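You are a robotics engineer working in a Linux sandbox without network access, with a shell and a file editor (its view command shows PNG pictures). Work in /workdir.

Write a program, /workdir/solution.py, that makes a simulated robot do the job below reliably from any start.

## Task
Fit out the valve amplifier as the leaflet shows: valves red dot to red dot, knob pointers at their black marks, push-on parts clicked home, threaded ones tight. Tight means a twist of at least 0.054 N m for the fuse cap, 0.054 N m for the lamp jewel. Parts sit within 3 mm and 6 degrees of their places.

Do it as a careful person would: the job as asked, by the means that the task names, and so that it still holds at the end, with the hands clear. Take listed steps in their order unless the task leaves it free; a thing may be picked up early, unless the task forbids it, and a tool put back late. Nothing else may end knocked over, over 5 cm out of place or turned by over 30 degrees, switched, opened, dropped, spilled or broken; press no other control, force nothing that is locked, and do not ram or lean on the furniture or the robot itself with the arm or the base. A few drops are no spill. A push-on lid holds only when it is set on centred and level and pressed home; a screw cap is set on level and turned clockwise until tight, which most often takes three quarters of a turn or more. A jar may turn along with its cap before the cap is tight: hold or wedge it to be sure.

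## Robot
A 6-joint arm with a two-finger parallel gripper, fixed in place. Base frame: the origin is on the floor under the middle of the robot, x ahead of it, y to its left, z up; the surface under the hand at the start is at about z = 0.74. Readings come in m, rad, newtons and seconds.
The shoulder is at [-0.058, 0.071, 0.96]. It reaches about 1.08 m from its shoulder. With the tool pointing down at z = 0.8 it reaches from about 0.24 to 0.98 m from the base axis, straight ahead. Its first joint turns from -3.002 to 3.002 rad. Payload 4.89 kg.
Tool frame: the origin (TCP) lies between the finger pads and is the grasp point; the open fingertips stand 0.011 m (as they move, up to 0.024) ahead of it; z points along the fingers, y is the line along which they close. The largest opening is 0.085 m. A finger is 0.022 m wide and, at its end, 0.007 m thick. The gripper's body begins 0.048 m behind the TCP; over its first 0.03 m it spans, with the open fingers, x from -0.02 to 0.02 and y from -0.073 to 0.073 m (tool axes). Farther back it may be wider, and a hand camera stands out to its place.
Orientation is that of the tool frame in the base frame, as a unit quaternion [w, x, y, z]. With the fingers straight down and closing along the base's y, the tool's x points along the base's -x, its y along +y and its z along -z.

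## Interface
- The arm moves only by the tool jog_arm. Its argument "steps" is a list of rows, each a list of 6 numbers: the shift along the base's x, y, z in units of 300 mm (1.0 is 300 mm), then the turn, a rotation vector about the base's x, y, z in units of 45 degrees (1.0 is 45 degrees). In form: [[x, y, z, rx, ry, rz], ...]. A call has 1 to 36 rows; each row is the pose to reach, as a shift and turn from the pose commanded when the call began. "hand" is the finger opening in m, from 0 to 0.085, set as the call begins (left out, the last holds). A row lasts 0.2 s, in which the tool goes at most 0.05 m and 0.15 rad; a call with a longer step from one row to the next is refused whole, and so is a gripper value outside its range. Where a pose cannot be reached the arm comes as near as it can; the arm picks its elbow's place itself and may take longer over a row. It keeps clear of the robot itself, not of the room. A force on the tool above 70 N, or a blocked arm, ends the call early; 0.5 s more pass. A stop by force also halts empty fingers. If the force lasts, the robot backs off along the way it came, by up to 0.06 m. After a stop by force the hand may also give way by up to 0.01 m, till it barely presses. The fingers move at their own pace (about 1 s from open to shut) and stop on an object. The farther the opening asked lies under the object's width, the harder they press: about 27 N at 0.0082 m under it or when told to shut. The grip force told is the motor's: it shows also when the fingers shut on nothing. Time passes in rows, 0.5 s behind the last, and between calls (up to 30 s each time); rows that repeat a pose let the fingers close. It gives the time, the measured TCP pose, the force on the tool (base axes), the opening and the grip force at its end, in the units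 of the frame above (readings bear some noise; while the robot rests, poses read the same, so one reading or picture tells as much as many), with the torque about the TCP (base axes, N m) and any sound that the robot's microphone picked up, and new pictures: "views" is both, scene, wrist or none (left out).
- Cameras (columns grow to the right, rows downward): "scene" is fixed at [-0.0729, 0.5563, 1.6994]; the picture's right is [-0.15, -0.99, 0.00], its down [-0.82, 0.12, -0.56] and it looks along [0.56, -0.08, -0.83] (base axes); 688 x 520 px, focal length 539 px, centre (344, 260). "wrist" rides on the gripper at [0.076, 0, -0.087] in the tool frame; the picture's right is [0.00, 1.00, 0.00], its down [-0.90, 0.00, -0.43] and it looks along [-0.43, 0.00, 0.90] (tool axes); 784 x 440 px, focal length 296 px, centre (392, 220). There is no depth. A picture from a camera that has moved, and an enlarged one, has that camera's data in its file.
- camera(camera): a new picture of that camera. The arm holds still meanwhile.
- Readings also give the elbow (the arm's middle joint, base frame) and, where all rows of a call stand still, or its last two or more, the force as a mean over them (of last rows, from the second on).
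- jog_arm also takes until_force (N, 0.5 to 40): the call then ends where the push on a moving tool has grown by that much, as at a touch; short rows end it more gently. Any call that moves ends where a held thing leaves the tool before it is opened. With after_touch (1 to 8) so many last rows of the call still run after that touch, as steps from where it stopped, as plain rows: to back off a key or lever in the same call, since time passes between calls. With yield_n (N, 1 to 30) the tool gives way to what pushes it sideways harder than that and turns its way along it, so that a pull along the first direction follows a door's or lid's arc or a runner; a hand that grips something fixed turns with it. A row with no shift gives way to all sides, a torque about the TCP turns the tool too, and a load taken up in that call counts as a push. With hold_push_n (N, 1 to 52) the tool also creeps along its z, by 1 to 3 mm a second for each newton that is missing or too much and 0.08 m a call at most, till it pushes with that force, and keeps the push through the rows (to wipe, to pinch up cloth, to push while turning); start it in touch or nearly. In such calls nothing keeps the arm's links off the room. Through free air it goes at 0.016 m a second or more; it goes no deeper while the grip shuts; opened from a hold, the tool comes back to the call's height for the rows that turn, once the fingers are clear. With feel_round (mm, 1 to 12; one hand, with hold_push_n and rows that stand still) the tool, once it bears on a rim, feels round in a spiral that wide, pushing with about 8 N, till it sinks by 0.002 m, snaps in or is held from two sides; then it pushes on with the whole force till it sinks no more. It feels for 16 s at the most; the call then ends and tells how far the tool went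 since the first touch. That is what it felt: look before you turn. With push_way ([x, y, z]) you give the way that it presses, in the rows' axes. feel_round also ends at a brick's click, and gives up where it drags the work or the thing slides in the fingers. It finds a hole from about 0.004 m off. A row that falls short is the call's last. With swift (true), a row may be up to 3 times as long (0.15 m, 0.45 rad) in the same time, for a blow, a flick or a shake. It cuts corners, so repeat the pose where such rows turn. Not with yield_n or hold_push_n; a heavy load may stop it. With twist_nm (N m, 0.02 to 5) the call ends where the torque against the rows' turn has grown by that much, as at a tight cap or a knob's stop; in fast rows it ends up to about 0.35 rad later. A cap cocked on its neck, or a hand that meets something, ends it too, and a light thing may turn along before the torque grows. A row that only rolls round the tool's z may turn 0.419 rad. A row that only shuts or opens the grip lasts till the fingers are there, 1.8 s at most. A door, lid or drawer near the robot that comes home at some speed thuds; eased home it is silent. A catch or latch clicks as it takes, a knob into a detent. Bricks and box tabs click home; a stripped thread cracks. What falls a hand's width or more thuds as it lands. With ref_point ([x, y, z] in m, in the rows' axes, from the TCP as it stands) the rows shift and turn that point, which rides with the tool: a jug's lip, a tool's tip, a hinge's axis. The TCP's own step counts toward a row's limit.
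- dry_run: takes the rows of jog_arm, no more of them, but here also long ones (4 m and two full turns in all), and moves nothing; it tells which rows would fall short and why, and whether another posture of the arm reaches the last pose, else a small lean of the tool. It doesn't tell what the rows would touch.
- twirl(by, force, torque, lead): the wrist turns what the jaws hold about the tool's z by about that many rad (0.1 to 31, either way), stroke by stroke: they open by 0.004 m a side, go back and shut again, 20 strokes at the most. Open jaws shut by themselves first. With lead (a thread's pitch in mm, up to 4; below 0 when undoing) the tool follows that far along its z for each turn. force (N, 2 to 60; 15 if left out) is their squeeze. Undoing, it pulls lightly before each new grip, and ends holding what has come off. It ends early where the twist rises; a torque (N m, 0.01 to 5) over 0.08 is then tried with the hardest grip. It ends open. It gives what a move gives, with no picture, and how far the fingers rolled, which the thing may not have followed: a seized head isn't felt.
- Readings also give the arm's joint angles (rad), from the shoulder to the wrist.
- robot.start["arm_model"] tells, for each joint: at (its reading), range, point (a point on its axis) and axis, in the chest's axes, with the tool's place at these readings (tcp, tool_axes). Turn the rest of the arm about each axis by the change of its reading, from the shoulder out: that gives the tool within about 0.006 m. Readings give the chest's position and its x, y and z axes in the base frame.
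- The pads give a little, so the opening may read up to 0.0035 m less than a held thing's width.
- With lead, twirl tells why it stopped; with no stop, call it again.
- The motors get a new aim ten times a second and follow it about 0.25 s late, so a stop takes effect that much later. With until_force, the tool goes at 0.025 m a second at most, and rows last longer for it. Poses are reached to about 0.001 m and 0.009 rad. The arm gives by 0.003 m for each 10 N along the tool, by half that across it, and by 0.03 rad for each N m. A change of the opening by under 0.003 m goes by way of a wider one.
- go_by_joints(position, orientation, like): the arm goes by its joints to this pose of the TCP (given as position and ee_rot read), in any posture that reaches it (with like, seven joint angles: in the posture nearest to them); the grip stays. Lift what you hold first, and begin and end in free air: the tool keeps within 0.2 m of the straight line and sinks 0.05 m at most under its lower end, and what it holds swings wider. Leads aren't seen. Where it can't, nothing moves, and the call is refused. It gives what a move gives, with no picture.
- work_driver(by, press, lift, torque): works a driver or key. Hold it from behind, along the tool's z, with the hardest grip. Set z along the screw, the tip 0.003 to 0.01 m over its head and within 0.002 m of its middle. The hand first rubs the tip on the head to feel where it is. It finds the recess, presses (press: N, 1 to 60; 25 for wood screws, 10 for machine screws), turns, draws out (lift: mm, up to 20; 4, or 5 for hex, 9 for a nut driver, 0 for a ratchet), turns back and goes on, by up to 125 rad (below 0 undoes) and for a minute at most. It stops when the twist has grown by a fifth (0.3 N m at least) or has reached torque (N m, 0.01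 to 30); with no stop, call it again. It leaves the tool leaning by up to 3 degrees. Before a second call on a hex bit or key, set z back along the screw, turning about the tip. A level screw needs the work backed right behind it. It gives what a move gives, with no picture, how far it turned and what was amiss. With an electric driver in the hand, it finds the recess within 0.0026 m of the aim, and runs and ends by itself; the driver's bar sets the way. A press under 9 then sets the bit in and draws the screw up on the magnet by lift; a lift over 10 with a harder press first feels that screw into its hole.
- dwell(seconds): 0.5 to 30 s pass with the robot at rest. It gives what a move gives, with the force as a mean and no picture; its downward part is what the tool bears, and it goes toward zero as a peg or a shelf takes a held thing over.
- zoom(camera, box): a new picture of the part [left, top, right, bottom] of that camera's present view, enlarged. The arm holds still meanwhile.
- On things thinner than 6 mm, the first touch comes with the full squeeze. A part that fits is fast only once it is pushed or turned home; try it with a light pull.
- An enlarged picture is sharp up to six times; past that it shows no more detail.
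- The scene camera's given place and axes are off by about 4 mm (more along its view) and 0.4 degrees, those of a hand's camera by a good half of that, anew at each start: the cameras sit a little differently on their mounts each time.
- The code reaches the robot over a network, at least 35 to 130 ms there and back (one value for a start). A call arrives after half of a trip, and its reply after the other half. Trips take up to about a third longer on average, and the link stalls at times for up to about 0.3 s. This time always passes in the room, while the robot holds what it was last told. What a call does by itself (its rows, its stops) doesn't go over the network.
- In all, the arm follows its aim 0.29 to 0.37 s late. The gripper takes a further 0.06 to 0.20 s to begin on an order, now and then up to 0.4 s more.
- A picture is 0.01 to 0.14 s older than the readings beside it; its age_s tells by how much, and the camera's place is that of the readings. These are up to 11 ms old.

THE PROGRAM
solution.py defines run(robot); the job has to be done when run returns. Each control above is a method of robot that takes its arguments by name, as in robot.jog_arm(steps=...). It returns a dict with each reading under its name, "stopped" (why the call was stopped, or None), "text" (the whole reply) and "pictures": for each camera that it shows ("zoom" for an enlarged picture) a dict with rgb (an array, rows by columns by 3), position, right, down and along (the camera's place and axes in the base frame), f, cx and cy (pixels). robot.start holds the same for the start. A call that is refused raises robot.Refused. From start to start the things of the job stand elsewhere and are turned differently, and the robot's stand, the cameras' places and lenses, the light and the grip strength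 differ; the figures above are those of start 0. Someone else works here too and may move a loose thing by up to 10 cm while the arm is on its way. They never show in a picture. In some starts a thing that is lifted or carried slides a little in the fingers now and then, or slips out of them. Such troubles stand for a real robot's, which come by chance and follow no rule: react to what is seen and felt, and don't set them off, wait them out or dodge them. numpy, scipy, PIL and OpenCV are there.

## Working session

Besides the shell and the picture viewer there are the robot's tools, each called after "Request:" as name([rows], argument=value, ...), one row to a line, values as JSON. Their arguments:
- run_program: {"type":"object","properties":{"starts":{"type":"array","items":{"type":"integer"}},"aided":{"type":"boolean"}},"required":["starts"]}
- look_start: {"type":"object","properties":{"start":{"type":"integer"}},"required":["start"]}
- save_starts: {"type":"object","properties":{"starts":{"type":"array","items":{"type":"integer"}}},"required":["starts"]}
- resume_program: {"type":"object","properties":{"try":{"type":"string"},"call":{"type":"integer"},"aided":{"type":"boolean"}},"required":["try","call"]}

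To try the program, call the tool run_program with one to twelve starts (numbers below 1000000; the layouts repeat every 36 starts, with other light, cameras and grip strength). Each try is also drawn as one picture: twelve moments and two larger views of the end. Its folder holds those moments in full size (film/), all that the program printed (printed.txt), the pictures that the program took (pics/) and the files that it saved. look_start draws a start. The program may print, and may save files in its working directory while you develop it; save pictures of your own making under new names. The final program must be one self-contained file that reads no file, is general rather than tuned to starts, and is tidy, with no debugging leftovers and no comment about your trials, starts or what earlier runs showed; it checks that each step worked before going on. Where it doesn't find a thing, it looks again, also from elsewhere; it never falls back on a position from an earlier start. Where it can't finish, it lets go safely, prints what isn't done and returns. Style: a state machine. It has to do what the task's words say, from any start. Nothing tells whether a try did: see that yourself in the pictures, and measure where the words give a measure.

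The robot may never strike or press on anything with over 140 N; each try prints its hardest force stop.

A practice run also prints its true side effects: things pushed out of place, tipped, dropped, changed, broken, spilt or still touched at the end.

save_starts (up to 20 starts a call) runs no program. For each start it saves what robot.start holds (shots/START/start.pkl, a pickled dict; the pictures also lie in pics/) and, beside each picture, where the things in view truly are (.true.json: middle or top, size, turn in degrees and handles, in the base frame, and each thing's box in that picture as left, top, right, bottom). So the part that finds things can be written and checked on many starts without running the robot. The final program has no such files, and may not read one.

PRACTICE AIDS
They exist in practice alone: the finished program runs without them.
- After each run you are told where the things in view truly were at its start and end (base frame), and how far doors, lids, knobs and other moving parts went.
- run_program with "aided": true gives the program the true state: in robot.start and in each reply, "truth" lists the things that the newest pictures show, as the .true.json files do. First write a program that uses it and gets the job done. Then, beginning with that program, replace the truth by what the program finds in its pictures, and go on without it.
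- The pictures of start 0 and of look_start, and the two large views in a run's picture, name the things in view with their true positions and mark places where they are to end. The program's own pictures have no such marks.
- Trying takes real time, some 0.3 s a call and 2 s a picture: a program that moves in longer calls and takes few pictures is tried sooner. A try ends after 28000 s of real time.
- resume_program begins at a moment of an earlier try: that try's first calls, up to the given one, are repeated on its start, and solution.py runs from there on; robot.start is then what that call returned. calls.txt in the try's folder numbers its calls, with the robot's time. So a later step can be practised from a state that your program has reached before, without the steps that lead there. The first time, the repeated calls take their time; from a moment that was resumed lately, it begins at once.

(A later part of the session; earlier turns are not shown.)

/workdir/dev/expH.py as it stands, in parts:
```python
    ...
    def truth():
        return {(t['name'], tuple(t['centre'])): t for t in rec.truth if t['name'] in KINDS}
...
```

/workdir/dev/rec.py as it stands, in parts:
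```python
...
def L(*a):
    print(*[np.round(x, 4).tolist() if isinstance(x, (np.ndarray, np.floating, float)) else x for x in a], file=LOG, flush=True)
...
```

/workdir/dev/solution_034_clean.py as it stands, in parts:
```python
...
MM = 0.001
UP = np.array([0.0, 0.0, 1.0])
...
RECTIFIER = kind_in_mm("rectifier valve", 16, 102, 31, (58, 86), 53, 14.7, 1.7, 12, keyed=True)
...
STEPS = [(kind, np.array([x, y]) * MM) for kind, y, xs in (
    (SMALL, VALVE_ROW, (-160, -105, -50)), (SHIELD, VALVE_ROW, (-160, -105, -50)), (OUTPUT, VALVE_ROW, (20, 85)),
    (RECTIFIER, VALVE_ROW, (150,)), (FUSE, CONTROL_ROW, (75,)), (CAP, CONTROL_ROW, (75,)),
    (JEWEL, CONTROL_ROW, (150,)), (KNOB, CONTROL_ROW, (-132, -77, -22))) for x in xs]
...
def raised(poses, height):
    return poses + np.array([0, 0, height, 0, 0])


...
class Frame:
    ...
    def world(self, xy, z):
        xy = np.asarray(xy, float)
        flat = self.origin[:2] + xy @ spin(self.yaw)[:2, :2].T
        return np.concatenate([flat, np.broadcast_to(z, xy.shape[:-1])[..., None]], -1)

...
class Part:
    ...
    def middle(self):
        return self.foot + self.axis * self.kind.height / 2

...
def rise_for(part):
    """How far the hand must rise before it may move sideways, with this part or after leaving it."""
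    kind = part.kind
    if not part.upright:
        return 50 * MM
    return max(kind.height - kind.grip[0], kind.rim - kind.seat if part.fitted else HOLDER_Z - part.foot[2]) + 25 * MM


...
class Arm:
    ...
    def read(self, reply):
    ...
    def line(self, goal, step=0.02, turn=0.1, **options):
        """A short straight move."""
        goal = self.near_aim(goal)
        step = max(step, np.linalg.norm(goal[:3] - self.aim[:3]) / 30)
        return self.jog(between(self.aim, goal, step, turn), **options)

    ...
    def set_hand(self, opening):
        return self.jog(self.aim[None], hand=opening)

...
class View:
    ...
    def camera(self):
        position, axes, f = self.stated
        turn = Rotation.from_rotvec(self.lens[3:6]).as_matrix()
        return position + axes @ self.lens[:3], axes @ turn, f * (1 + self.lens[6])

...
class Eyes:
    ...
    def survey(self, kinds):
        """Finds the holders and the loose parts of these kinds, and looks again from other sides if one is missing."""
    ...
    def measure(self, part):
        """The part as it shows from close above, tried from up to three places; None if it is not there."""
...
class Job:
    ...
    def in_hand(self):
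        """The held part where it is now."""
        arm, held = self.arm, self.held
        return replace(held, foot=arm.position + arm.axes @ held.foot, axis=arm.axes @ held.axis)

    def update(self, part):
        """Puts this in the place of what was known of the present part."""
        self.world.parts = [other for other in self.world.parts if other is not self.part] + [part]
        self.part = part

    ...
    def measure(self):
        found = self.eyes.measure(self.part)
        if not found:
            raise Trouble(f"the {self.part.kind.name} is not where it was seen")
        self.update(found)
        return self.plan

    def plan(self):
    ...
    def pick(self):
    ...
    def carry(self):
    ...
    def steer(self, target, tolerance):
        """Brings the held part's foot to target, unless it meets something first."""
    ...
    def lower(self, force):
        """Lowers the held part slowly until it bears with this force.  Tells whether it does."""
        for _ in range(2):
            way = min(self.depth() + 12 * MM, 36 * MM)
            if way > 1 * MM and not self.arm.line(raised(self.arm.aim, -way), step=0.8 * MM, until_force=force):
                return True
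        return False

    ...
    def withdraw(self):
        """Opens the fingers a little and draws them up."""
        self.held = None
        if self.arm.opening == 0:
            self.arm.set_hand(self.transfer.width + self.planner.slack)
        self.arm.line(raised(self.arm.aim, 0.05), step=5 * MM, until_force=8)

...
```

```bash
cd /workdir/dev/src; cat 80_job.py; cd ..; cat rec.py expH0.py expH.py expC.py build.sh load.py
```

```text
# ---------------------------------------------------------------------------------------------------------------------
# The job.

class Job:
    """A state machine: each state is a method that does one step, checks it and returns the next state."""
    TROUBLES_PER_STEP, TROUBLES_IN_ALL, TRANSFERS_PER_STEP = 4, 10, 9
    YAW_TOLERANCE, PLACE_TOLERANCE = np.radians(3.2), 2.6 * MM
    TIGHT = 0.09  # N m

    def __init__(self, robot):
        self.robot, self.world = robot, World(Kinematics(robot.start))
        self.planner = Planner(self.world)
        self.arm = Arm(robot, self.world.kinematics)
        self.eyes = Eyes(robot, self.arm, self.planner)
        self.todo = list(STEPS)
        self.troubles = self.all_troubles = self.transfers = 0
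        self.calibrated = self.surveyed = False
        self.part = self.transfer = None
        self.held = None  # the part between the fingers, in the tool frame
        self.at_seat = False  # whether the present part has been brought to its seat
        self.screwed = 0  # how far it has been turned there

    def run(self):
        state = self.find_bench
        while state:
            try:
                L('STATE', state.__name__, self.part and self.part.kind.name, 't', self.robot.t, 'call', self.robot.n); self.robot.tag = state.__name__
                state = state()
            except (Trouble, self.robot.Refused) as trouble:
                print(f"Trouble: {trouble}")
                L('TROUBLE', trouble)
                self.troubles, self.all_troubles, self.surveyed = self.troubles + 1, self.all_troubles + 1, False
                state = None if state == self.give_up else self.give_up if self.spent() else self.recover
        for kind, _ in self.todo:
            print(f"Not done: {kind.name}")

    def spent(self):
        return self.troubles > self.TROUBLES_PER_STEP or self.all_troubles > self.TROUBLES_IN_ALL

    def fitted(self):
        """The part of the present step as it should end."""
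        kind, place = self.todo[0]
        return Part(kind, self.world.chassis.world(place, DECK_Z + kind.seat), UP, self.world.chassis.yaw, True)

    def in_hand(self):
        """The held part where it is now."""
        arm, held = self.arm, self.held
        return replace(held, foot=arm.position + arm.axes @ held.foot, axis=arm.axes @ held.axis)

    def update(self, part):
        """Puts this in the place of what was known of the present part."""
        self.world.parts = [other for other in self.world.parts if other is not self.part] + [part]
        self.part = part

    def find_bench(self):
        self.eyes.overview(self.troubles)
        self.eyes.calibrate()
        self.calibrated = True
        return self.choose

    def choose(self):
        if not self.todo:
            return self.finish
        kind, place = self.todo[0]
        self.at_seat = False
        self.eyes.check_chassis(place)
        if not self.surveyed:
            self.eyes.survey([kind for kind, _ in self.todo])
            self.surveyed = True
        loose = sorted((part for part in self.world.parts if part.kind is kind and not part.fitted),
                       key=lambda part: (not part.upright, np.linalg.norm(part.foot - self.fitted().foot)))
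        if not loose:
            raise Trouble(f"no {kind.name} was found")
        self.part = loose[self.troubles // 2 % len(loose)]
        return self.measure

    def measure(self):
        found = self.eyes.measure(self.part)
        if not found:
            raise Trouble(f"the {self.part.kind.name} is not where it was seen")
        self.update(found)
        return self.plan

    def plan(self):
        self.transfers += 1
        if self.transfers > self.TRANSFERS_PER_STEP:
            return self.give_up
        self.transfer = self.planner.next_transfer(self.part, self.fitted())
        if not self.transfer:
            raise Trouble(f"there is no room to grip the {self.part.kind.name}")
        if self.at_seat and self.part.kind.threaded:
            self.transfer.pick = self.transfer.place
        t = self.transfer; L('plan', t.result.fitted, t.result.upright, 'slack', self.planner.slack, t.pick, t.place)
        return self.pick

    def pick(self):
        arm, part, pose, width = self.arm, self.part, self.transfer.pick, self.transfer.width
        self.eyes.go(raised(pose, rise_for(part)), width + self.planner.slack)
        if not self.eyes.still_there(part):
            raise Trouble(f"the {part.kind.name} is no longer in its place")
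        if not arm.line(raised(pose, 3 * MM), step=4 * MM, until_force=5):
            raise Trouble(f"the fingers met something on their way down to the {part.kind.name}")
        arm.line(shifted(arm.aim, pose[:3] - arm.position), step=1 * MM)
        if np.linalg.norm(pose[:3] - arm.position) > 0.9 * MM:
            arm.line(shifted(arm.aim, 0.8 * (pose[:3] - arm.position)), step=1 * MM)
        arm.set_hand(0)
        L('gripped', (arm.position - pose[:3]) * 1000, arm.width, arm.force)
        if abs(arm.width - width) > 2.5 * MM:
            raise Trouble(f"the {part.kind.name} is not between the fingers")
        self.held = replace(part, foot=(part.foot - arm.position) @ arm.axes, axis=part.axis @ arm.axes)
        self.held.foot[1] = (part.foot - pose[:3]) @ tool_axes(pose)[:, 1]  # the fingers have centred it
        if self.at_seat and part.kind.threaded:
            return self.tighten
        if not self.lift(rise_for(part)):
            raise Trouble(f"the {part.kind.name} did not come up")
        return self.carry

    def holding(self):
        return self.held is not None and abs(self.arm.width - self.transfer.width) < 3.5 * MM

    def lift(self, height):
        """Draws the held part up, gently if a thread may have caught it.  Tells whether it came along."""
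        pull = 8 if self.part.kind.threaded else 25
        return self.arm.line(raised(self.arm.aim, height), step=4 * MM, hold=2, until_force=pull) and self.holding()

    def carry(self):
        arm, transfer = self.arm, self.transfer
        self.at_seat, self.screwed = False, 0
        goal = raised(transfer.place, rise_for(transfer.result))
        route = self.planner.route(arm.aim, goal, transfer.width, (self.part,), self.held.spheres())
        if not route or not arm.follow(route) or not self.holding():
            raise Trouble(f"the {self.part.kind.name} could not be carried")
        return self.enter if transfer.result.fitted else self.set_down

    def steer(self, target, tolerance):
        """Brings the held part's foot to target, unless it meets something first."""
        for attempt in range(3):
            error = target - self.in_hand().foot
            L('  steer', error * 1000)
            if np.hypot(*error[:2]) < tolerance * (1 + 0.3 * attempt) and abs(error[2]) < 1 * MM:
                return
            step = np.clip(np.linalg.norm(error) / 6, 0.3 * MM, 4 * MM)
            if not self.arm.line(shifted(self.arm.aim, error * (1 if attempt < 2 else 0.7)), step=step, hold=2,
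                                 until_force=4):
                return

    def depth(self):
        """How far the held part still is over where it should rest."""
        return self.in_hand().foot[2] - self.transfer.result.foot[2]

    def lower(self, force):
        """Lowers the held part slowly until it bears with this force.  Tells whether it does."""
        for _ in range(2):
            way = min(self.depth() + 12 * MM, 36 * MM)
            if way > 1 * MM and not self.arm.line(raised(self.arm.aim, -way), step=0.8 * MM, until_force=force):
                return True
        return False

    def let_go(self):
        self.update(self.transfer.result)
        self.arm.set_hand(self.transfer.width + self.planner.slack)
        self.held = None
        self.arm.line(raised(self.arm.aim, rise_for(self.part)), step=10 * MM)

    def set_down(self):
        self.steer(self.transfer.result.foot + 8 * MM * UP, 1.5 * MM)
        if not self.lower(1.5):
            raise Trouble(f"the {self.part.kind.name} did not come to rest on the table")
        L('set down', self.depth() * 1000)
        self.let_go()
        return self.measure if self.surveyed else self.choose

    def enter(self):
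        """Lowers the part to its seat and presses it home, feeling for the way in wherever it bears on a rim."""
        arm, kind, seat = self.arm, self.part.kind, self.transfer.result.foot
        arm.sounds, self.at_seat = "", True
        for _ in range(3):
            if not self.holding():
                raise Trouble(f"the {kind.name} has left the fingers")
            self.steer(seat + (kind.rim - kind.seat + 3.5 * MM) * UP, (0.35 if kind is KNOB else 0.5) * MM)
            for doubt in (1.5 * MM, 8 * MM, 8 * MM):
                if not self.lower(2.5):
                    raise Trouble(f"the {kind.name} met nothing at its seat")
                L('  lowered', (self.in_hand().foot - seat) * 1000, arm.sounds)
                if "snap" in arm.sounds or kind is FUSE and self.depth() < 8 * MM:
                    self.lower(kind.push)
                    return self.release
                inside = arm.feel_round(kind.push)
                L('  felt', inside, (self.in_hand().foot - seat) * 1000, arm.force, arm.sounds)
                if "snap" in arm.sounds:
                    return self.release
                if kind.threaded and self.depth() < doubt:
                    return self.tighten
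                if not inside and self.depth() > 8 * MM:
                    break
            self.lift(kind.rim - kind.seat + 10 * MM - self.depth())
        raise Trouble(f"the {kind.name} does not go into its place")

    def tighten(self):
        """Turns the part clockwise stroke by stroke, within the room that the hand has, until it resists."""
        arm, fitted, opening = self.arm, self.transfer.result, self.transfer.width + STROKE_SLACK
        place, centre = self.transfer.place, fitted.foot + arm.aim[:3] - arm.position
        arm.line(raised(arm.aim, -0.8 * MM))
        skip = self.part, *self.world.under(fitted)
        ahead, behind = self.planner.turning_window(raised(arm.aim, -1.5 * PITCH), centre, opening, skip)
        stroke, enough = min(ahead + behind, 2.8), self.screwed + 8.5 * np.pi
        L('window', ahead, behind)

        def turn(angle, rate=0.14, **options):
            return arm.jog(turned(arm.aim, centre, np.linspace(0, angle, int(abs(angle) / rate) + 2)[1:]), **options)

        while self.screwed < enough and stroke > 0.2:
            yaw = arm.aim[3]
            resists = ahead > 0.1 and not turn(-ahead, twist_nm=0.08)
            done = wrap(yaw - arm.aim[3])
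            L('  stroke', self.screwed + done, (arm.position - fitted.foot) * 1000, arm.force, arm.torque, resists)
            arm.set_hand(opening)
            turn(stroke - ahead + done, hold=1)
            error = turned(place, fitted.foot, [arm.aim[3] - place[3]])[0, :3] - arm.position
            if np.hypot(*error[:2]) > 2.5 * MM:  # the hand has been turning about a point beside the thread
                L('  recentre', error * 1000, arm.force)
                arm.line(shifted(arm.aim, error * (1, 1, 0)), step=1 * MM)
                centre = fitted.foot + arm.aim[:3] - arm.position
            self.screwed, ahead = self.screwed + max(done, 0), stroke
            sink = min(self.screwed / (2 * np.pi), 2.5) * PITCH - error[2]
            if sink > 0.8 * MM:
                arm.line(raised(arm.aim, -sink), step=1 * MM)
            arm.set_hand(0)
            if not self.holding():
                raise Trouble(f"the {fitted.kind.name} has left the fingers")
            if resists:
                twists, step = [], min(0.09, stroke / 5)
                for _ in range(5):
                    turn(-step, 0.05, hold=2)
                    twists.append(arm.torque[2] - np.cross(fitted.foot - arm.position, arm.force)[2])
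                L('  twists', np.array(twists))
                self.screwed, ahead = self.screwed + 5 * step, ahead - 5 * step
                if np.mean(sorted(twists)[2:]) > self.TIGHT:
                    if self.screwed < 1.5 * np.pi:
                        raise Trouble(f"the {fitted.kind.name} jams on its thread")
                    return self.release
        raise Trouble(f"the {fitted.kind.name} does not get tight")

    def release(self):
        self.let_go()
        return self.verify if self.part.kind.keyed else self.next_step

    def verify(self):
        """Looks whether the part sits and points as it should.  If not, it is pulled out and fitted again."""
        fitted, found = self.part, self.eyes.measure(self.part)
        if not found:
            fitted.fitted = False
            raise Trouble(f"the {fitted.kind.name} does not show in its place")
        L('verify', fitted.kind.name, (found.foot - fitted.foot) * 1000, np.degrees(wrap(found.yaw - fitted.yaw)))
        if (abs(wrap(found.yaw - fitted.yaw)) < self.YAW_TOLERANCE
                and np.linalg.norm(found.foot - fitted.foot) < self.PLACE_TOLERANCE):
            return self.next_step
        self.update(replace(found, fitted=False))
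        self.eyes.check_chassis(self.todo[0][1])
        return self.plan

    def next_step(self):
        self.todo.pop(0)
        self.troubles = self.transfers = 0
        return self.choose

    def still_holding(self):
        if self.held:
            self.arm.set_hand(0)
        return self.holding()

    def withdraw(self):
        """Opens the fingers a little and draws them up."""
        self.held = None
        if self.arm.opening == 0:
            self.arm.set_hand(self.transfer.width + self.planner.slack)
        self.arm.line(raised(self.arm.aim, 0.05), step=5 * MM, until_force=8)

    def recover(self):
        """Frees the hand, so that the step can begin anew with a fresh look."""
        arm = self.arm
        if not self.calibrated:
            return self.find_bench
        was_held = self.held is not None
        if self.still_holding() and self.lift(0.04):
            part = self.in_hand()
            part.axis = UP if part.upright else unit(part.axis * (1, 1, 0))
            transfer = self.planner.set_aside(self.part, Transfer(arm.aim, arm.aim, self.transfer.width, part))
            if not transfer:
                return self.give_up
            self.transfer = transfer
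            return self.carry
        self.withdraw()
        if was_held and self.at_seat:
            self.update(replace(self.fitted(), fitted=False))
            return self.measure
        return self.choose

    def give_up(self):
        """Rests a held part on whatever is under it, and takes the hand away."""
        if self.still_holding():
            for _ in range(12):
                if not self.arm.line(raised(self.arm.aim, -30 * MM), step=2 * MM, until_force=3):
                    break
        self.withdraw()
        return None

    def finish(self):
        self.eyes.look(self.world.chassis.origin, 0.35, 0.2)
        return None


def run(robot):
    Job(robot).run()


# ================================================= DEV ONLY =========================================================
import pickle, time, traceback
LOG = open('log.txt', 'w')
def L(*a):
    print(*[np.round(x, 4).tolist() if isinstance(x, (np.ndarray, np.floating, float)) else x for x in a], file=LOG, flush=True)
KINDS = {k.name: k for k in (SMALL, SHIELD, OUTPUT, RECTIFIER, FUSE, CAP, JEWEL, KNOB)}
def extra(r):
    skip = ('time', 'position', 'ee_rot', 'force', 'ft_torque', 'grip_width', 'gripper_force', 'joint angles', 'elbow', 'chest', 'joints allow', 'mean force', 'stops so far', 'truth')
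    return ' | '.join(l.split('; the commanded pose now')[0] for l in r['text'].split('\n') if l and not l.startswith(skip))
BUDGET, T0 = 2100, time.time()
class OutOfTime(Exception): pass
class Rec:
    """Counts calls, keeps the truth and what each picture was for."""
    def __init__(s, robot):
        s.r, s.n, s.start, s.Refused = robot, 0, robot.start, robot.Refused
        s.pics, s.tag, s.truth, s.last, s.t = [], '', robot.start.get('truth', []), robot.start, 0
    def __getattr__(s, name):
        def call(**kw):
            if s.t > BUDGET or s.n > 1800 or time.time() - T0 > 1.1 * BUDGET + 500: raise OutOfTime()
            r = getattr(s.r, name)(**kw); s.n += 1
            if 'position' in r: s.last = r; s.t = r['time']
            if r.get('pictures'):
                s.truth = r.get('truth', [])
                for k, p in r['pictures'].items():
                    s.pics.append(dict(n=s.n, cam=k, tag=s.tag, truth=s.truth, meta={a: b for a, b in p.items() if a != 'rgb'},
                                       tool={a: s.last[a] for a in ('position', 'ee_rot', 'grip_width')}))
            if name != 'dry_run' and not r.get('pictures') and (r.get('stopped') or extra(r)): L('   call', s.n, 't', s.t, s.tag, extra(r))
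            return r
        return call
    def save(s, **more):
        pickle.dump(dict(pics=s.pics, **more), open('rec.pkl', 'wb'))
def part_of(t):
    k = KINDS[t['name']]; c = np.array(t['centre']); y = np.radians(t['yaw'])
    if t['tilt'] > 20: return Part(k, c - heading(y - np.pi / 2) * k.height / 2, heading(y - np.pi / 2))
    foot = np.r_[c[:2], t['foot_top_z'][0]]
    if k is KNOB: foot = foot - 0.0024 * heading(y + np.pi / 2)
    return Part(k, foot, yaw=y)
def seen_things(rec, first=0):
    th = {}
    for p in rec.pics[first:]:
        for t in p['truth']: th[(t['name'], tuple(t['centre']))] = t
    return list(th.values())
_overview = Eyes.overview
def overview(s, a):
    s.robot.tag = 'overview'; _overview(s, a); s.robot.tag = 'calib'
Eyes.overview = overview
def run(robot):
    rec = Rec(robot); job = Job(rec); world, arm, eyes, planner = job.world, job.arm, job.eyes, job.planner
    rng = np.random.default_rng(int(abs(robot.start['position'][0]) * 1e4))
    def truth():
        return {(t['name'], tuple(t['centre'])): t for t in rec.truth if t['name'] in KINDS}
    try:
        job.find_bench(); rec.tag = 'survey0'
        eyes.survey([k for k, _ in STEPS]); job.surveyed = True
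        order = [p for k in (KNOB, SHIELD, FUSE, CAP, JEWEL) for p in world.parts if p.kind is k]
        dropped = []
        for part in order:
            try:
                rec.tag = 'work'; job.part = part; job.measure(); part = job.part
                planner.slack, planner.margin = ROOMS[0]
                job.transfer = planner.staging(part, upright_transfers(part))
                if not job.transfer: L('no staging', part.kind.name); continue
                job.pick()
                h = rng.uniform(0.06, 0.11); way = heading(rng.uniform(0, 6.28))
                goal = raised(job.transfer.place, h)
                route = planner.route(arm.aim, shifted(goal, -0.05 * way), job.transfer.width, (part,), job.held.spheres())
                if not route: way = 0 * way; route = planner.route(arm.aim, goal, job.transfer.width, (part,), job.held.spheres())
                arm.follow(route)
                arm.line(shifted(goal, 0.04 * way), step=rng.uniform(0.02, 0.04), hand=job.transfer.width + 0.01)
                job.held = None; job.update(job.transfer.result)
                rec.tag = 'dropped'; eyes.look(job.part.foot, 0.3, 0.15)
                ts = [t for t in truth().values() if t['name'] == part.kind.name]
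                t = min(ts, key=lambda t: np.linalg.norm((np.array(t['centre']) - job.part.foot)[:2])) if ts else None
                L('DROP', part.kind.name, h, job.part.foot, t)
                print(part.kind.name[-6:], round(h * 1000), t and (round(t['tilt']), int(1000 * np.linalg.norm((np.array(t['centre']) - job.part.foot)[:2]))), end='; ')
                if t:
                    c = np.array(t['centre']); job.update(Part(part.kind, np.r_[c[:2], TABLE_Z]))
                    if t['tilt'] > 15:
                        for k in range(5):
                            rec.tag = 'close'; eyes.look(c, 0.2, 0.05, UP + 0.6 * (k > 0) * heading(np.radians(t['yaw']) + k * np.pi / 2))
            except (Trouble, robot.Refused) as e:
                L('TROUBLE', e); print('trouble', e); job.withdraw()
        rec.tag = 'survey1'; eyes.survey_views(0.12)
    except Exception:
        L(traceback.format_exc()); print(traceback.format_exc()[-300:])
    rec.save(lens=job.eyes.lens, chassis=world.chassis and (world.chassis.origin, world.chassis.yaw), table=world.table and (world.table.origin, world.table.yaw, world.table_half), base=world.kinematics.shoulder)
def part_of(t):
    k = KINDS[t['name']]; c = np.array(t['centre']); y = np.radians(t['yaw'])
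    if t['tilt'] > 20: return Part(k, c - heading(y - np.pi / 2) * k.height / 2, heading(y - np.pi / 2))
    foot = np.r_[c[:2], t['foot_top_z'][0]]
    if k is KNOB: foot = foot - 0.0024 * heading(y + np.pi / 2)
    return Part(k, foot, yaw=y)
_survey = Eyes.survey
def survey(s, kinds):
    s.robot.tag = 'survey'; return _survey(s, kinds)
Eyes.survey = survey
_overview = Eyes.overview
def overview(s, a):
    s.robot.tag = 'overview'; _overview(s, a); s.robot.tag = 'calib'
Eyes.overview = overview
def run(robot):
    rec = Rec(robot); job = Job(rec); world = job.world
    try: job.run()
    except Exception:
        L(traceback.format_exc()); print(traceback.format_exc()[-300:])
    rec.save(lens=job.eyes.lens, chassis=world.chassis and (world.chassis.origin, world.chassis.yaw), table=world.table and (world.table.origin, world.table.yaw, world.table_half), base=world.kinematics.shoulder)
#!/bin/bash
# build.sh [extra files...] : concatenates dev/src/*.py (+ extras) into solution.py
cd /workdir; cat dev/src/[0-8]*.py "$@" > solution.py; python3 -m py_compile solution.py && wc -l solution.py
import glob,pickle,numpy as np,cv2,sys,os,types,json
src=''.join(open(f).read() for f in sorted(glob.glob('/workdir/dev/src/[0-8]*.py')))
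open('/workdir/dev/lib.py','w').write(src) if not os.path.exists('/workdir/dev/lib.py') or open('/workdir/dev/lib.py').read()!=src else None
import lib; LINES=[]; lib.L=lambda *a: LINES.append(a)
from lib import *
KINDS={k.name:k for k in (SMALL,SHIELD,OUTPUT,RECTIFIER,FUSE,CAP,JEWEL,KNOB)}
class Run:
        s.path=path; s.d=pickle.load(open(path+'/rec.pkl','rb')); s.lens=np.array(s.d['lens'])
        files=[f for f in sorted(glob.glob(path+'/pics/*.png'),key=lambda f:int(os.path.basename(f).split('_')[0])) if not os.path.basename(f).startswith('000_')]
        s.pics=s.d['pics']
        assert len(files)==len(s.pics),(path,len(files),len(s.pics))
        for p,f in zip(s.pics,files): p['file']=f
        if s.d.get('table'): s.table=Frame(*s.d['table'][:2]); s.half=s.d['table'][2]
        if s.d.get('chassis'): s.chassis=Frame(*s.d['chassis'])
        s.base=s.d['base']
        s.f0=[p['meta']['f'] for p in s.pics if p['cam']=='wrist'][0]
        s.gains=1; ov=s.views('overview')[:3]
        if ov: s.gains=white_balance(ov)
    def view(s,p,rows=View.FREE_ROWS):
        m=dict(p['meta'],rgb=cv2.imread(p['file'])[...,::-1])
        v=View(m,s.lens,int(m['cy']+(rows-220)*m['f']/s.f0),s.gains); v.rec=p
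        return v
    def views(s,tag,**k): return [s.view(p,**k) for p in s.pics if p['tag']==tag]
    def things(s,tags=('overview','calib','survey')):
        th={}
        for p in s.pics:
            if p['tag'] in tags:
                for t in p['truth']: th[(t['name'],tuple(t['centre']))]=t
        return list(th.values())
def runs(pat): return [Run(os.path.dirname(f)) for f in sorted(glob.glob(f'/workdir/runs/{pat}/rec.pkl'))]
def draw(v,im,pts,col=(0,255,0),closed=True):
    cv2.polylines(im,[np.int32(np.clip(v.pixels(pts)-0.5,-3000,3000)*16)],closed,col,1,cv2.LINE_AA,4)
def sheet(ims,cols,out='/workdir/view/a.png',scale=1):
    ims=[cv2.resize(np.uint8(np.clip(np.nan_to_num(i),0,255)),None,fx=scale,fy=scale,interpolation=cv2.INTER_AREA) for i in ims]
    ims=[np.dstack([i]*3) if i.ndim==2 else i for i in ims]
    H=max(i.shape[0] for i in ims);W=max(i.shape[1] for i in ims)
    M=np.zeros(((len(ims)+cols-1)//cols*H,cols*W,3),np.uint8)
    for k,i in enumerate(ims): M[k//cols*H:k//cols*H+i.shape[0],k%cols*W:k%cols*W+i.shape[1]]=i
    cv2.imwrite(out,M[...,::-1])
```

```bash
cd /workdir
python3 - <<'E'
s=open('dev/expH.py').read()
s=s.replace("""    rng = np.random""","""    if 'truth' not in robot.start: return job.run()
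    rng = np.random""")
s=s.replace("""        order = [p for k""","""        for part in [p for p in world.parts if p.kind is RECTIFIER and not p.upright]:
            def T(tag):
                rec.tag = 'rect_' + tag; rec.camera(camera='wrist')
                ts = [t for t in truth().values() if t['name'] == RECTIFIER.name]
                h = job.held and job.in_hand()
                L('RECT', tag, ts and (ts[0]['centre'], ts[0]['yaw'], ts[0]['tilt']), 'believed', h and h.middle.round(4), h and h.axis.round(3), arm.pose, arm.width, arm.force)
            try:
                rec.tag = 'work'; job.part = part; job.measure(); job.todo = [s for s in STEPS if s[0] is RECTIFIER]; job.plan(); T('before')
                job.pick(); T('lifted'); job.carry(); T('carried')
                job.steer(job.transfer.result.foot + 8 * MM * UP, 1.5 * MM); job.lower(1.5); T('lowered')
                job.update(job.transfer.result); arm.set_hand(job.transfer.width + planner.slack); T('opened'); job.held = None
                arm.line(raised(arm.aim, rise_for(job.part)), step=10 * MM); T('left'); rec.tag = 'work'; job.measure()
            except (Trouble, robot.Refused) as e:
                L('TROUBLE', e); print('trouble', e); job.withdraw(); rec.tag = 'work'; eyes.survey([k for k, _ in STEPS])
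        order = [p for k""")
open('dev/expI.py','w').write(s)
E
dev/build.sh dev/rec.py dev/expH0.py dev/expI.py; grep -l "rectifier valve is not where" runs/*/printed.txt
```

```text
1877 solution.py
runs/026_start236/printed.txt
runs/027_start295/printed.txt
runs/034_start776/printed.txt
```

Request:
run_program(starts=[776,236,295,2,4,10,24,26], aided=true)

```text
start 776: the program ran to its end; ended at 626 s after 315 calls; force stops 0; side effects: none; picture: runs/035_start776/film.png
truly, at the start (base frame, m): amplifier chassis middle [0.272, -0.375, 0.805], turned -113.0 degrees; glass fuse middle [0.544, -0.273, 0.76], turned -135.0 degrees; small valve middle [0.489, -0.137, 0.766], turned 93.0 degrees; valve shield middle [0.573, -0.103, 0.769], turned 99.0 degrees; small valve middle [0.477, -0.206, 0.779], turned -175.0 degrees; valve shield middle [0.49, -0.022, 0.769], turned 82.0 degrees; small valve middle [0.542, -0.197, 0.766], turned -76.0 degrees; valve shield middle [0.401, -0.102, 0.769], turned -67.0 degrees; output valve middle [0.182, -0.7, 0.788], turned -158.0 degrees; output valve middle [0.231, -0.738, 0.788], turned -83.0 degrees; rectifier valve middle [-0.008, -0.561, 0.756], turned -137.0 degrees; pointer knob middle [-0.008, -0.685, 0.748], turned 27.0 degrees; pointer knob middle [0.071, -0.76, 0.748], turned -176.0 degrees; pointer knob middle [-0.035, -0.63, 0.748], turned -63.0 degrees; fuse cap middle [0.456, -0.632, 0.751], turned 164.0 degrees; leaflet middle [0.677, -0.391, 0.873], turned -140.0 degrees
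truly, at the end (base frame, m): amplifier chassis middle [0.272, -0.375, 0.805], turned -113.0 degrees; glass fuse middle [0.697, -0.193, 0.743], turned 126.0 degrees; small valve middle [0.489, -0.137, 0.766], turned 93.0 degrees; valve shield middle [0.548, -0.116, 0.769], turned 76.0 degrees; small valve middle [0.477, -0.206, 0.779], turned -175.0 degrees; valve shield middle [0.615, -0.293, 0.754], turned -46.0 degrees; small valve middle [0.542, -0.197, 0.766], turned -76.0 degrees; valve shield middle [0.462, -0.402, 0.754], turned -40.0 degrees; output valve middle [0.182, -0.7, 0.788], turned -158.0 degrees; output valve middle [0.231, -0.738, 0.788], turned -83.0 degrees; rectifier valve middle [0.352, -0.681, 0.756], turned -37.0 degrees; pointer knob middle [0.685, -0.129, 0.748], turned -98.0 degrees; pointer knob middle [0.438, -0.579, 0.748], turned -174.0 degrees; pointer knob middle [0.582, 0.017, 0.748], turned 42.0 degrees; lamp jewel middle [0.196, -0.877, 0.749], turned -45.0 degrees; valve holder middle [0.182, -0.7, 0.753], turned -128.0 degrees
r knob 83 (0, 51); r knob 62 (0, 4); r knob 97 (0, 19); shield 93 (0, 44); shield 90 (90, 61); shield 63 (90, 95); s fuse 106 (90, 59); se cap 94 (180, 167);  jewel 72 (0, 73);

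start 236: the program ran to its end; ended at 618 s after 306 calls; force stops 0; side effects: none; picture: runs/035_start236/film.png
truly, at the start (base frame, m): amplifier chassis middle [0.272, -0.375, 0.805], turned -113.0 degrees; small valve middle [0.489, -0.137, 0.766], turned 93.0 degrees; valve shield middle [0.573, -0.103, 0.769], turned 99.0 degrees; small valve middle [0.477, -0.206, 0.779], turned -175.0 degrees; valve shield middle [0.49, -0.022, 0.769], turned 82.0 degrees; small valve middle [0.542, -0.197, 0.766], turned -76.0 degrees; valve shield middle [0.401, -0.102, 0.769], turned -67.0 degrees; output valve middle [0.182, -0.7, 0.788], turned -158.0 degrees; output valve middle [0.231, -0.738, 0.788], turned -83.0 degrees; rectifier valve middle [-0.008, -0.561, 0.756], turned -137.0 degrees; pointer knob middle [-0.008, -0.685, 0.748], turned 27.0 degrees; pointer knob middle [0.071, -0.76, 0.748], turned -176.0 degrees; pointer knob middle [-0.035, -0.63, 0.748], turned -63.0 degrees; fuse cap middle [0.456, -0.632, 0.751], turned 164.0 degrees; lamp jewel middle [0.194, -0.847, 0.749], turned 61.0 degrees; valve holder middle [0.182, -0.7, 0.753], turned -128.0 degrees
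truly, at the end (base frame, m): amplifier chassis middle [0.272, -0.375, 0.805], turned -113.0 degrees; glass fuse middle [0.634, -0.234, 0.743], turned 114.0 degrees; small valve middle [0.489, -0.137, 0.766], turned 93.0 degrees; valve shield middle [0.599, -0.098, 0.769], turned 75.0 degrees; small valve middle [0.477, -0.206, 0.779], turned -175.0 degrees; valve shield middle [0.451, -0.31, 0.769], turned 6.0 degrees; small valve middle [0.542, -0.197, 0.766], turned -76.0 degrees; valve shield middle [0.511, -0.017, 0.769], turned 155.0 degrees; output valve middle [0.182, -0.7, 0.788], turned -158.0 degrees; output valve middle [0.231, -0.738, 0.788], turned -83.0 degrees; rectifier valve middle [0.337, -0.668, 0.756], turned -17.0 degrees; pointer knob middle [0.388, -0.564, 0.748], turned -179.0 degrees; pointer knob middle [0.634, -0.141, 0.748], turned -122.0 degrees; pointer knob middle [0.593, 0.006, 0.748], turned -115.0 degrees; fuse cap middle [0.413, -0.659, 0.749], turned 117.0 degrees; lamp jewel middle [0.211, -0.807, 0.748], turned 147.0 degrees
r knob 87 (0, 49); r knob 92 (0, 37); r knob 104 (0, 14); shield 78 (0, 44); shield 106 (0, 38); shield 85 (0, 47); s fuse 104 (90, 18); se cap 60 (88, 54);  jewel 91 (138, 57);

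start 295: the program ran to its end; ended at 550 s after 284 calls; force stops 0; side effects: none; picture: runs/035_start295/film.png
truly, at the start (base frame, m): amplifier chassis middle [0.844, -0.047, 0.805], turned 169.0 degrees; small valve middle [0.677, 0.206, 0.766], turned 164.0 degrees; valve shield middle [0.653, 0.403, 0.769], turned -13.0 degrees; small valve middle [0.703, 0.356, 0.766], turned 48.0 degrees; valve shield middle [0.544, 0.297, 0.769], turned 131.0 degrees; small valve middle [0.741, 0.228, 0.75], turned -11.0 degrees; valve shield middle [0.773, 0.396, 0.769], turned 27.0 degrees; output valve middle [0.727, -0.25, 0.788], turned -123.0 degrees; output valve middle [0.79, -0.302, 0.782], turned -162.0 degrees; rectifier valve middle [0.557, -0.286, 0.756], turned -100.0 degrees; pointer knob middle [0.685, -0.337, 0.748], turned -99.0 degrees; pointer knob middle [0.769, -0.363, 0.748], turned 178.0 degrees; pointer knob middle [0.689, -0.417, 0.748], turned -132.0 degrees; fuse cap middle [0.542, -0.197, 0.751], turned -179.0 degrees; lamp jewel middle [0.549, -0.38, 0.749], turned -107.0 degrees
truly, at the end (base frame, m): amplifier chassis middle [0.844, -0.047, 0.805], turned 169.0 degrees; glass fuse middle [0.77, 0.132, 0.743], turned -66.0 degrees; small valve middle [0.677, 0.206, 0.766], turned 164.0 degrees; valve shield middle [0.645, 0.377, 0.769], turned -99.0 degrees; small valve middle [0.703, 0.356, 0.766], turned 48.0 degrees; valve shield middle [0.725, 0.485, 0.769], turned 148.0 degrees; small valve middle [0.741, 0.228, 0.75], turned -11.0 degrees; valve shield middle [0.56, 0.174, 0.769], turned 29.0 degrees; output valve middle [0.727, -0.25, 0.788], turned -123.0 degrees; output valve middle [0.79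, -0.302, 0.782], turned -162.0 degrees; rectifier valve middle [0.567, 0.043, 0.791], turned 81.0 degrees; pointer knob middle [0.521, 0.131, 0.748], turned -83.0 degrees; pointer knob middle [0.621, -0.417, 0.748], turned -122.0 degrees; fuse cap middle [0.562, -0.082, 0.751], turned -173.0 degrees; lamp jewel middle [0.546, -0.351, 0.749], turned -136.0 degrees; valve holder middle [0.727, -0.25, 0.753], turned -93.0 degrees
r knob 103 (0, 55); r knob 66 (0, 11); r knob 94 (0, 45); shield 79 (0, 39); shield 78 (0, 1); shield 81 (0, 47); s fuse 80 (90, 20); se cap 63 (180, 74);  jewel 67 (0, 25);

start 2: the program ran to its end; ended at 527 s after 282 calls; force stops 0; side effects: none; picture: runs/035_start2/film.png
truly, at the start (base frame, m): amplifier chassis middle [0.823, -0.051, 0.805], turned -174.0 degrees; small valve middle [0.568, 0.208, 0.779], turned -97.0 degrees; valve shield middle [0.653, 0.298, 0.769], turned 6.0 degrees; small valve middle [0.667, 0.192, 0.766], turned -148.0 degrees; valve shield middle [0.839, 0.458, 0.769], turned 152.0 degrees; small valve middle [0.73, 0.153, 0.766], turned -167.0 degrees; valve shield middle [0.615, 0.408, 0.769], turned -55.0 degrees; output valve middle [0.77, -0.223, 0.788], turned -121.0 degrees; output valve middle [0.858, -0.299, 0.782], turned 72.0 degrees; rectifier valve middle [0.708, -0.223, 0.797], turned -76.0 degrees; pointer knob middle [0.627, -0.253, 0.748], turned -135.0 degrees; pointer knob middle [0.63, -0.332, 0.748], turned 24.0 degrees; pointer knob middle [0.689, -0.369, 0.748], turned -82.0 degrees; fuse cap middle [0.867, -0.355, 0.751], turned 6.0 degrees; lamp jewel middle [0.514, -0.176, 0.749], turned 130.0 degrees; valve holder middle [0.627, 0.171, 0.753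], turned -122.0 degrees
truly, at the end (base frame, m): amplifier chassis middle [0.823, -0.051, 0.805], turned -174.0 degrees; glass fuse middle [0.626, 0.417, 0.743], turned -54.0 degrees; small valve middle [0.568, 0.208, 0.779], turned -97.0 degrees; valve shield middle [0.612, 0.336, 0.769], turned 25.0 degrees; small valve middle [0.667, 0.192, 0.766], turned -148.0 degrees; valve shield middle [0.743, 0.37, 0.769], turned 171.0 degrees; small valve middle [0.73, 0.153, 0.766], turned -167.0 degrees; valve shield middle [0.59, 0.52, 0.754], turned -155.0 degrees; output valve middle [0.77, -0.223, 0.788], turned -121.0 degrees; rectifier valve middle [0.708, -0.223, 0.797], turned -76.0 degrees; pointer knob middle [0.524, -0.248, 0.748], turned -91.0 degrees; pointer knob middle [0.638, -0.386, 0.748], turned 168.0 degrees; pointer knob middle [0.808, 0.285, 0.748], turned -67.0 degrees; fuse cap middle [0.677, -0.291, 0.749], turned 90.0 degrees; lamp jewel middle [0.559, -0.015, 0.749], turned 122.0 degrees; valve holder middle [0.627, 0.171, 0.753], turned -122.0 degrees
r knob 84 (0, 75); r knob 73 (0, 61); r knob 69 (114, 52); shield 64 (0, 48); shield 76 (90, 76); shield 68 (0, 40); s fuse 97 (90, 25); se cap 63 (88, 67);  jewel 83 (0, 101);

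start 4: the program ran to its end; ended at 532 s after 284 calls; force stops 0; side effects: none; picture: runs/035_start4/film.png
truly, at the start (base frame, m): amplifier chassis middle [0.679, -0.321, 0.805], turned -3.0 degrees; small valve middle [0.551, -0.065, 0.766], turned -131.0 degrees; valve shield middle [0.632, -0.145, 0.769], turned -89.0 degrees; small valve middle [0.615, -0.013, 0.766], turned -176.0 degrees; valve shield middle [0.596, 0.114, 0.769], turned -60.0 degrees; small valve middle [0.73, -0.048, 0.766], turned 22.0 degrees; valve shield middle [0.662, 0.225, 0.769], turned 156.0 degrees; output valve middle [0.652, -0.488, 0.788], turned -123.0 degrees; output valve middle [0.894, -0.476, 0.782], turned 24.0 degrees; rectifier valve middle [0.59, -0.484, 0.797], turned -78.0 degrees; pointer knob middle [0.498, -0.665, 0.748], turned 59.0 degrees; pointer knob middle [0.741, -0.584, 0.748], turned 143.0 degrees; pointer knob middle [0.856, -0.544, 0.748], turned -7.0 degrees; fuse cap middle [0.845, -0.602, 0.751], turned 14.0 degrees; lamp jewel middle [0.647, -0.581, 0.749], turned -151.0 degrees; valve holder middle [0.619, 0.026, 0.753], turned -96.0 degrees
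truly, at the end (base frame, m): amplifier chassis middle [0.679, -0.321, 0.805], turned -3.0 degrees; glass fuse middle [0.657, 0.13, 0.743], turned -103.0 degrees; small valve middle [0.551, -0.065, 0.766], turned -131.0 degrees; valve shield middle [0.685, -0.142, 0.754], turned -167.0 degrees; small valve middle [0.615, -0.013, 0.766], turned -176.0 degrees; valve shield middle [0.541, -0.163, 0.769], turned -160.0 degrees; small valve middle [0.73, -0.048, 0.766], turned 22.0 degrees; valve shield middle [0.687, 0.23, 0.769], turned 151.0 degrees; output valve middle [0.652, -0.488, 0.788], turned -123.0 degrees; output valve middle [0.894, -0.476, 0.782], turned 24.0 degrees; rectifier valve middle [0.59, -0.484, 0.797], turned -78.0 degrees; pointer knob middle [0.555, -0.67, 0.748], turned -118.0 degrees; pointer knob middle [0.56, 0.177, 0.748], turned -95.0 degrees; pointer knob middle [0.731, 0.132, 0.747], turned -104.0 degrees; fuse cap middle [0.566, -0.523, 0.749], turned 68.0 degrees; lamp jewel middle [0.673, -0.627, 0.749], turned -151.0 degrees
r knob 83 (0, 45); r knob 61 (180, 13); r knob 76 (0, 37); shield 92 (0, 29); shield 107 (90, 50); shield 65 (0, 29); s fuse 97 (90, 19); se cap 95 (88, 62); trouble the lamp jewel is no longer in its place

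start 10: the program ran to its end; ended at 639 s after 375 calls; force stops 0; side effects: none; picture: runs/035_start10/film.png
truly, at the start (base frame, m): amplifier chassis middle [0.541, -0.374, 0.805], turned -143.0 degrees; glass fuse middle [0.725, -0.143, 0.76], turned -129.0 degrees; small valve middle [0.611, -0.053, 0.779], turned -104.0 degrees; valve shield middle [0.834, -0.16, 0.769], turned 38.0 degrees; small valve middle [0.69, -0.115, 0.779], turned 14.0 degrees; valve shield middle [0.732, -0.011, 0.769], turned -128.0 degrees; small valve middle [0.73, -0.191, 0.766], turned -26.0 degrees; valve shield middle [0.806, -0.009, 0.769], turned -131.0 degrees; output valve middle [0.387, -0.587, 0.788], turned -164.0 degrees; output valve middle [0.432, -0.63, 0.788], turned -89.0 degrees; rectifier valve middle [0.206, -0.434, 0.756], turned -27.0 degrees; pointer knob middle [0.292, -0.614, 0.748], turned -81.0 degrees; pointer knob middle [0.187, -0.684, 0.748], turned -49.0 degrees; pointer knob middle [0.409, -0.726, 0.748], turned 0.0 degrees; fuse cap middle [0.282, -0.486, 0.751], turned 44.0 degrees; lamp jewel middle [0.423, -0.265, 0.749], turned 147.0 degrees
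truly, at the end (base frame, m): amplifier chassis middle [0.541, -0.374, 0.805], turned -143.0 degrees; glass fuse middle [0.722, -0.514, 0.743], turned 100.0 degrees; small valve middle [0.611, -0.053, 0.779], turned -104.0 degrees; valve shield middle [0.841, -0.088, 0.769], turned 20.0 degrees; small valve middle [0.69, -0.115, 0.779], turned 14.0 degrees; valve shield middle [0.804, -0.01, 0.769], turned -168.0 degrees; small valve middle [0.73, -0.191, 0.766], turned -26.0 degrees; valve shield middle [0.771, 0.055, 0.769], turned -129.0 degrees; output valve middle [0.387, -0.587, 0.788], turned -164.0 degrees; output valve middle [0.432, -0.63, 0.788], turned -89.0 degrees; rectifier valve middle [0.47, -0.118, 0.756], turned 29.0 degrees; pointer knob middle [0.243, -0.641, 0.748], turned -101.0 degrees; pointer knob middle [0.184, -0.515, 0.747], turned -115.0 degrees; pointer knob middle [0.373, -0.734, 0.747], turned -8.0 degrees; lamp jewel middle [0.354, -0.261, 0.748], turned 139.0 degrees; valve holder middle [0.666, -0.097, 0.753], turned -129.0 degrees
trouble the rectifier valve is not where it was seen
r knob 65 (114, 63); r knob 74 (180, 27); r knob 79 (180, 53); shield 75 (0, 39); shield 91 (0, 32); shield 90 (0, 30); s fuse 109 (90, 61); se cap 61 (88, 103);  jewel 77 (138, 73);

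start 24: the program ran to its end; ended at 495 s after 250 calls; force stops 0; side effects: va fuse cap on the floor; picture: runs/035_start24/film.png
truly, at the start (base frame, m): amplifier chassis middle [0.619, 0.39, 0.805], turned 37.0 degrees; small valve middle [0.25, 0.522, 0.779], turned -20.0 degrees; valve shield middle [0.104, 0.596, 0.769], turned -127.0 degrees; small valve middle [0.359, 0.532, 0.766], turned -132.0 degrees; valve shield middle [0.155, 0.58, 0.769], turned 42.0 degrees; small valve middle [0.352, 0.699, 0.766], turned 158.0 degrees; valve shield middle [0.278, 0.695, 0.769], turned -74.0 degrees; output valve middle [0.706, 0.191, 0.788], turned -74.0 degrees; output valve middle [0.913, 0.407, 0.782], turned 100.0 degrees; rectifier valve middle [0.663, 0.147, 0.797], turned -29.0 degrees; pointer knob middle [0.698, 0.008, 0.748], turned -176.0 degrees; pointer knob middle [0.743, 0.043, 0.748], turned -114.0 degrees; pointer knob middle [0.829, 0.072, 0.748], turned 158.0 degrees; fuse cap middle [0.417, 0.251, 0.751], turned -41.0 degrees; lamp jewel middle [0.635, 0.069, 0.749], turned 82.0 degrees; valve holder middle [0.706, 0.191, 0.753], turned -44.0 degrees
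truly, at the end (base frame, m): amplifier chassis middle [0.619, 0.39, 0.805], turned 37.0 degrees; small valve middle [0.25, 0.522, 0.779], turned -20.0 degrees; valve shield middle [0.115, 0.552, 0.769], turned -71.0 degrees; small valve middle [0.359, 0.532, 0.766], turned -132.0 degrees; valve shield middle [0.114, 0.695, 0.769], turned -39.0 degrees; small valve middle [0.352, 0.699, 0.766], turned 158.0 degrees; valve shield middle [0.217, 0.669, 0.769], turned -12.0 degrees; rectifier valve middle [0.663, 0.147, 0.797], turned -29.0 degrees; pointer knob middle [0.406, 0.565, 0.748], turned 51.0 degrees; pointer knob middle [0.389, 0.464, 0.748], turned -41.0 degrees; leaflet middle [0.473, 0.834, 0.873], turned -45.0 degrees; valve holder middle [0.3, 0.571, 0.753], turned -45.0 degrees
r knob 64 (0, 80); r knob 93 (0, 6); r knob 69 (0, 48); shield 86 (0, 48); shield 84 (0, 1); shield 92 (0, 42); s fuse 101 (90, 30); se cap 97 (88, 1239); trouble there is no clear place to look from
trouble the lamp jewel is no longer in its place

start 26: the program ran to its end; ended at 637 s after 317 calls; force stops 0; side effects: none; picture: runs/035_start26/film.png
truly, at the start (base frame, m): amplifier chassis middle [0.619, 0.479, 0.805], turned -144.0 degrees; small valve middle [0.343, 0.61, 0.766], turned 22.0 degrees; valve shield middle [0.301, 0.822, 0.769], turned 175.0 degrees; small valve middle [0.418, 0.638, 0.766], turned 155.0 degrees; valve shield middle [0.5, 0.631, 0.769], turned 79.0 degrees; small valve middle [0.313, 0.771, 0.766], turned -139.0 degrees; valve shield middle [0.149, 0.647, 0.769], turned -173.0 degrees; output valve middle [0.694, 0.261, 0.788], turned -54.0 degrees; output valve middle [0.9, 0.349, 0.782], turned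 26.0 degrees; rectifier valve middle [0.669, 0.204, 0.797], turned -9.0 degrees; pointer knob middle [0.849, 0.116, 0.748], turned -61.0 degrees; pointer knob middle [0.913, 0.272, 0.748], turned -141.0 degrees; pointer knob middle [0.897, 0.194, 0.748], turned 37.0 degrees; fuse cap middle [0.801, 0.179, 0.751], turned -93.0 degrees; lamp jewel middle [0.627, 0.112, 0.749], turned 118.0 degrees; valve holder middle [0.694, 0.261, 0.753], turned -24.0 degrees
truly, at the end (base frame, m): amplifier chassis middle [0.619, 0.479, 0.805], turned -144.0 degrees; glass fuse middle [0.132, 0.723, 0.743], turned 82.0 degrees; small valve middle [0.343, 0.61, 0.766], turned 22.0 degrees; valve shield middle [0.195, 0.678, 0.769], turned -48.0 degrees; small valve middle [0.418, 0.638, 0.766], turned 155.0 degrees; valve shield middle [0.34, 0.479, 0.769], turned 119.0 degrees; small valve middle [0.313, 0.771, 0.766], turned -139.0 degrees; valve shield middle [0.163, 0.651, 0.754], turned 35.0 degrees; output valve middle [0.9, 0.349, 0.782], turned 26.0 degrees; pointer knob middle [0.399, 0.514, 0.748], turned -135.0 degrees; pointer knob middle [0.776, 0.077, 0.748], turned 47.0 degrees; lamp jewel middle [0.833, 0.104, 0.749], turned 161.0 degrees; leaflet middle [0.493, 0.888, 0.873], turned -44.0 degrees; valve holder middle [0.294, 0.675, 0.753], turned -36.0 degrees
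r knob 89 (114, 33); r knob 97 (114, 81); r knob 107 (114, 64); shield 76 (0, 49); shield 89 (0, 39); shield 67 (90, 92); s fuse 64 (90, 23); se cap 86 (180, 136);  jewel 85 (0, 93);
```

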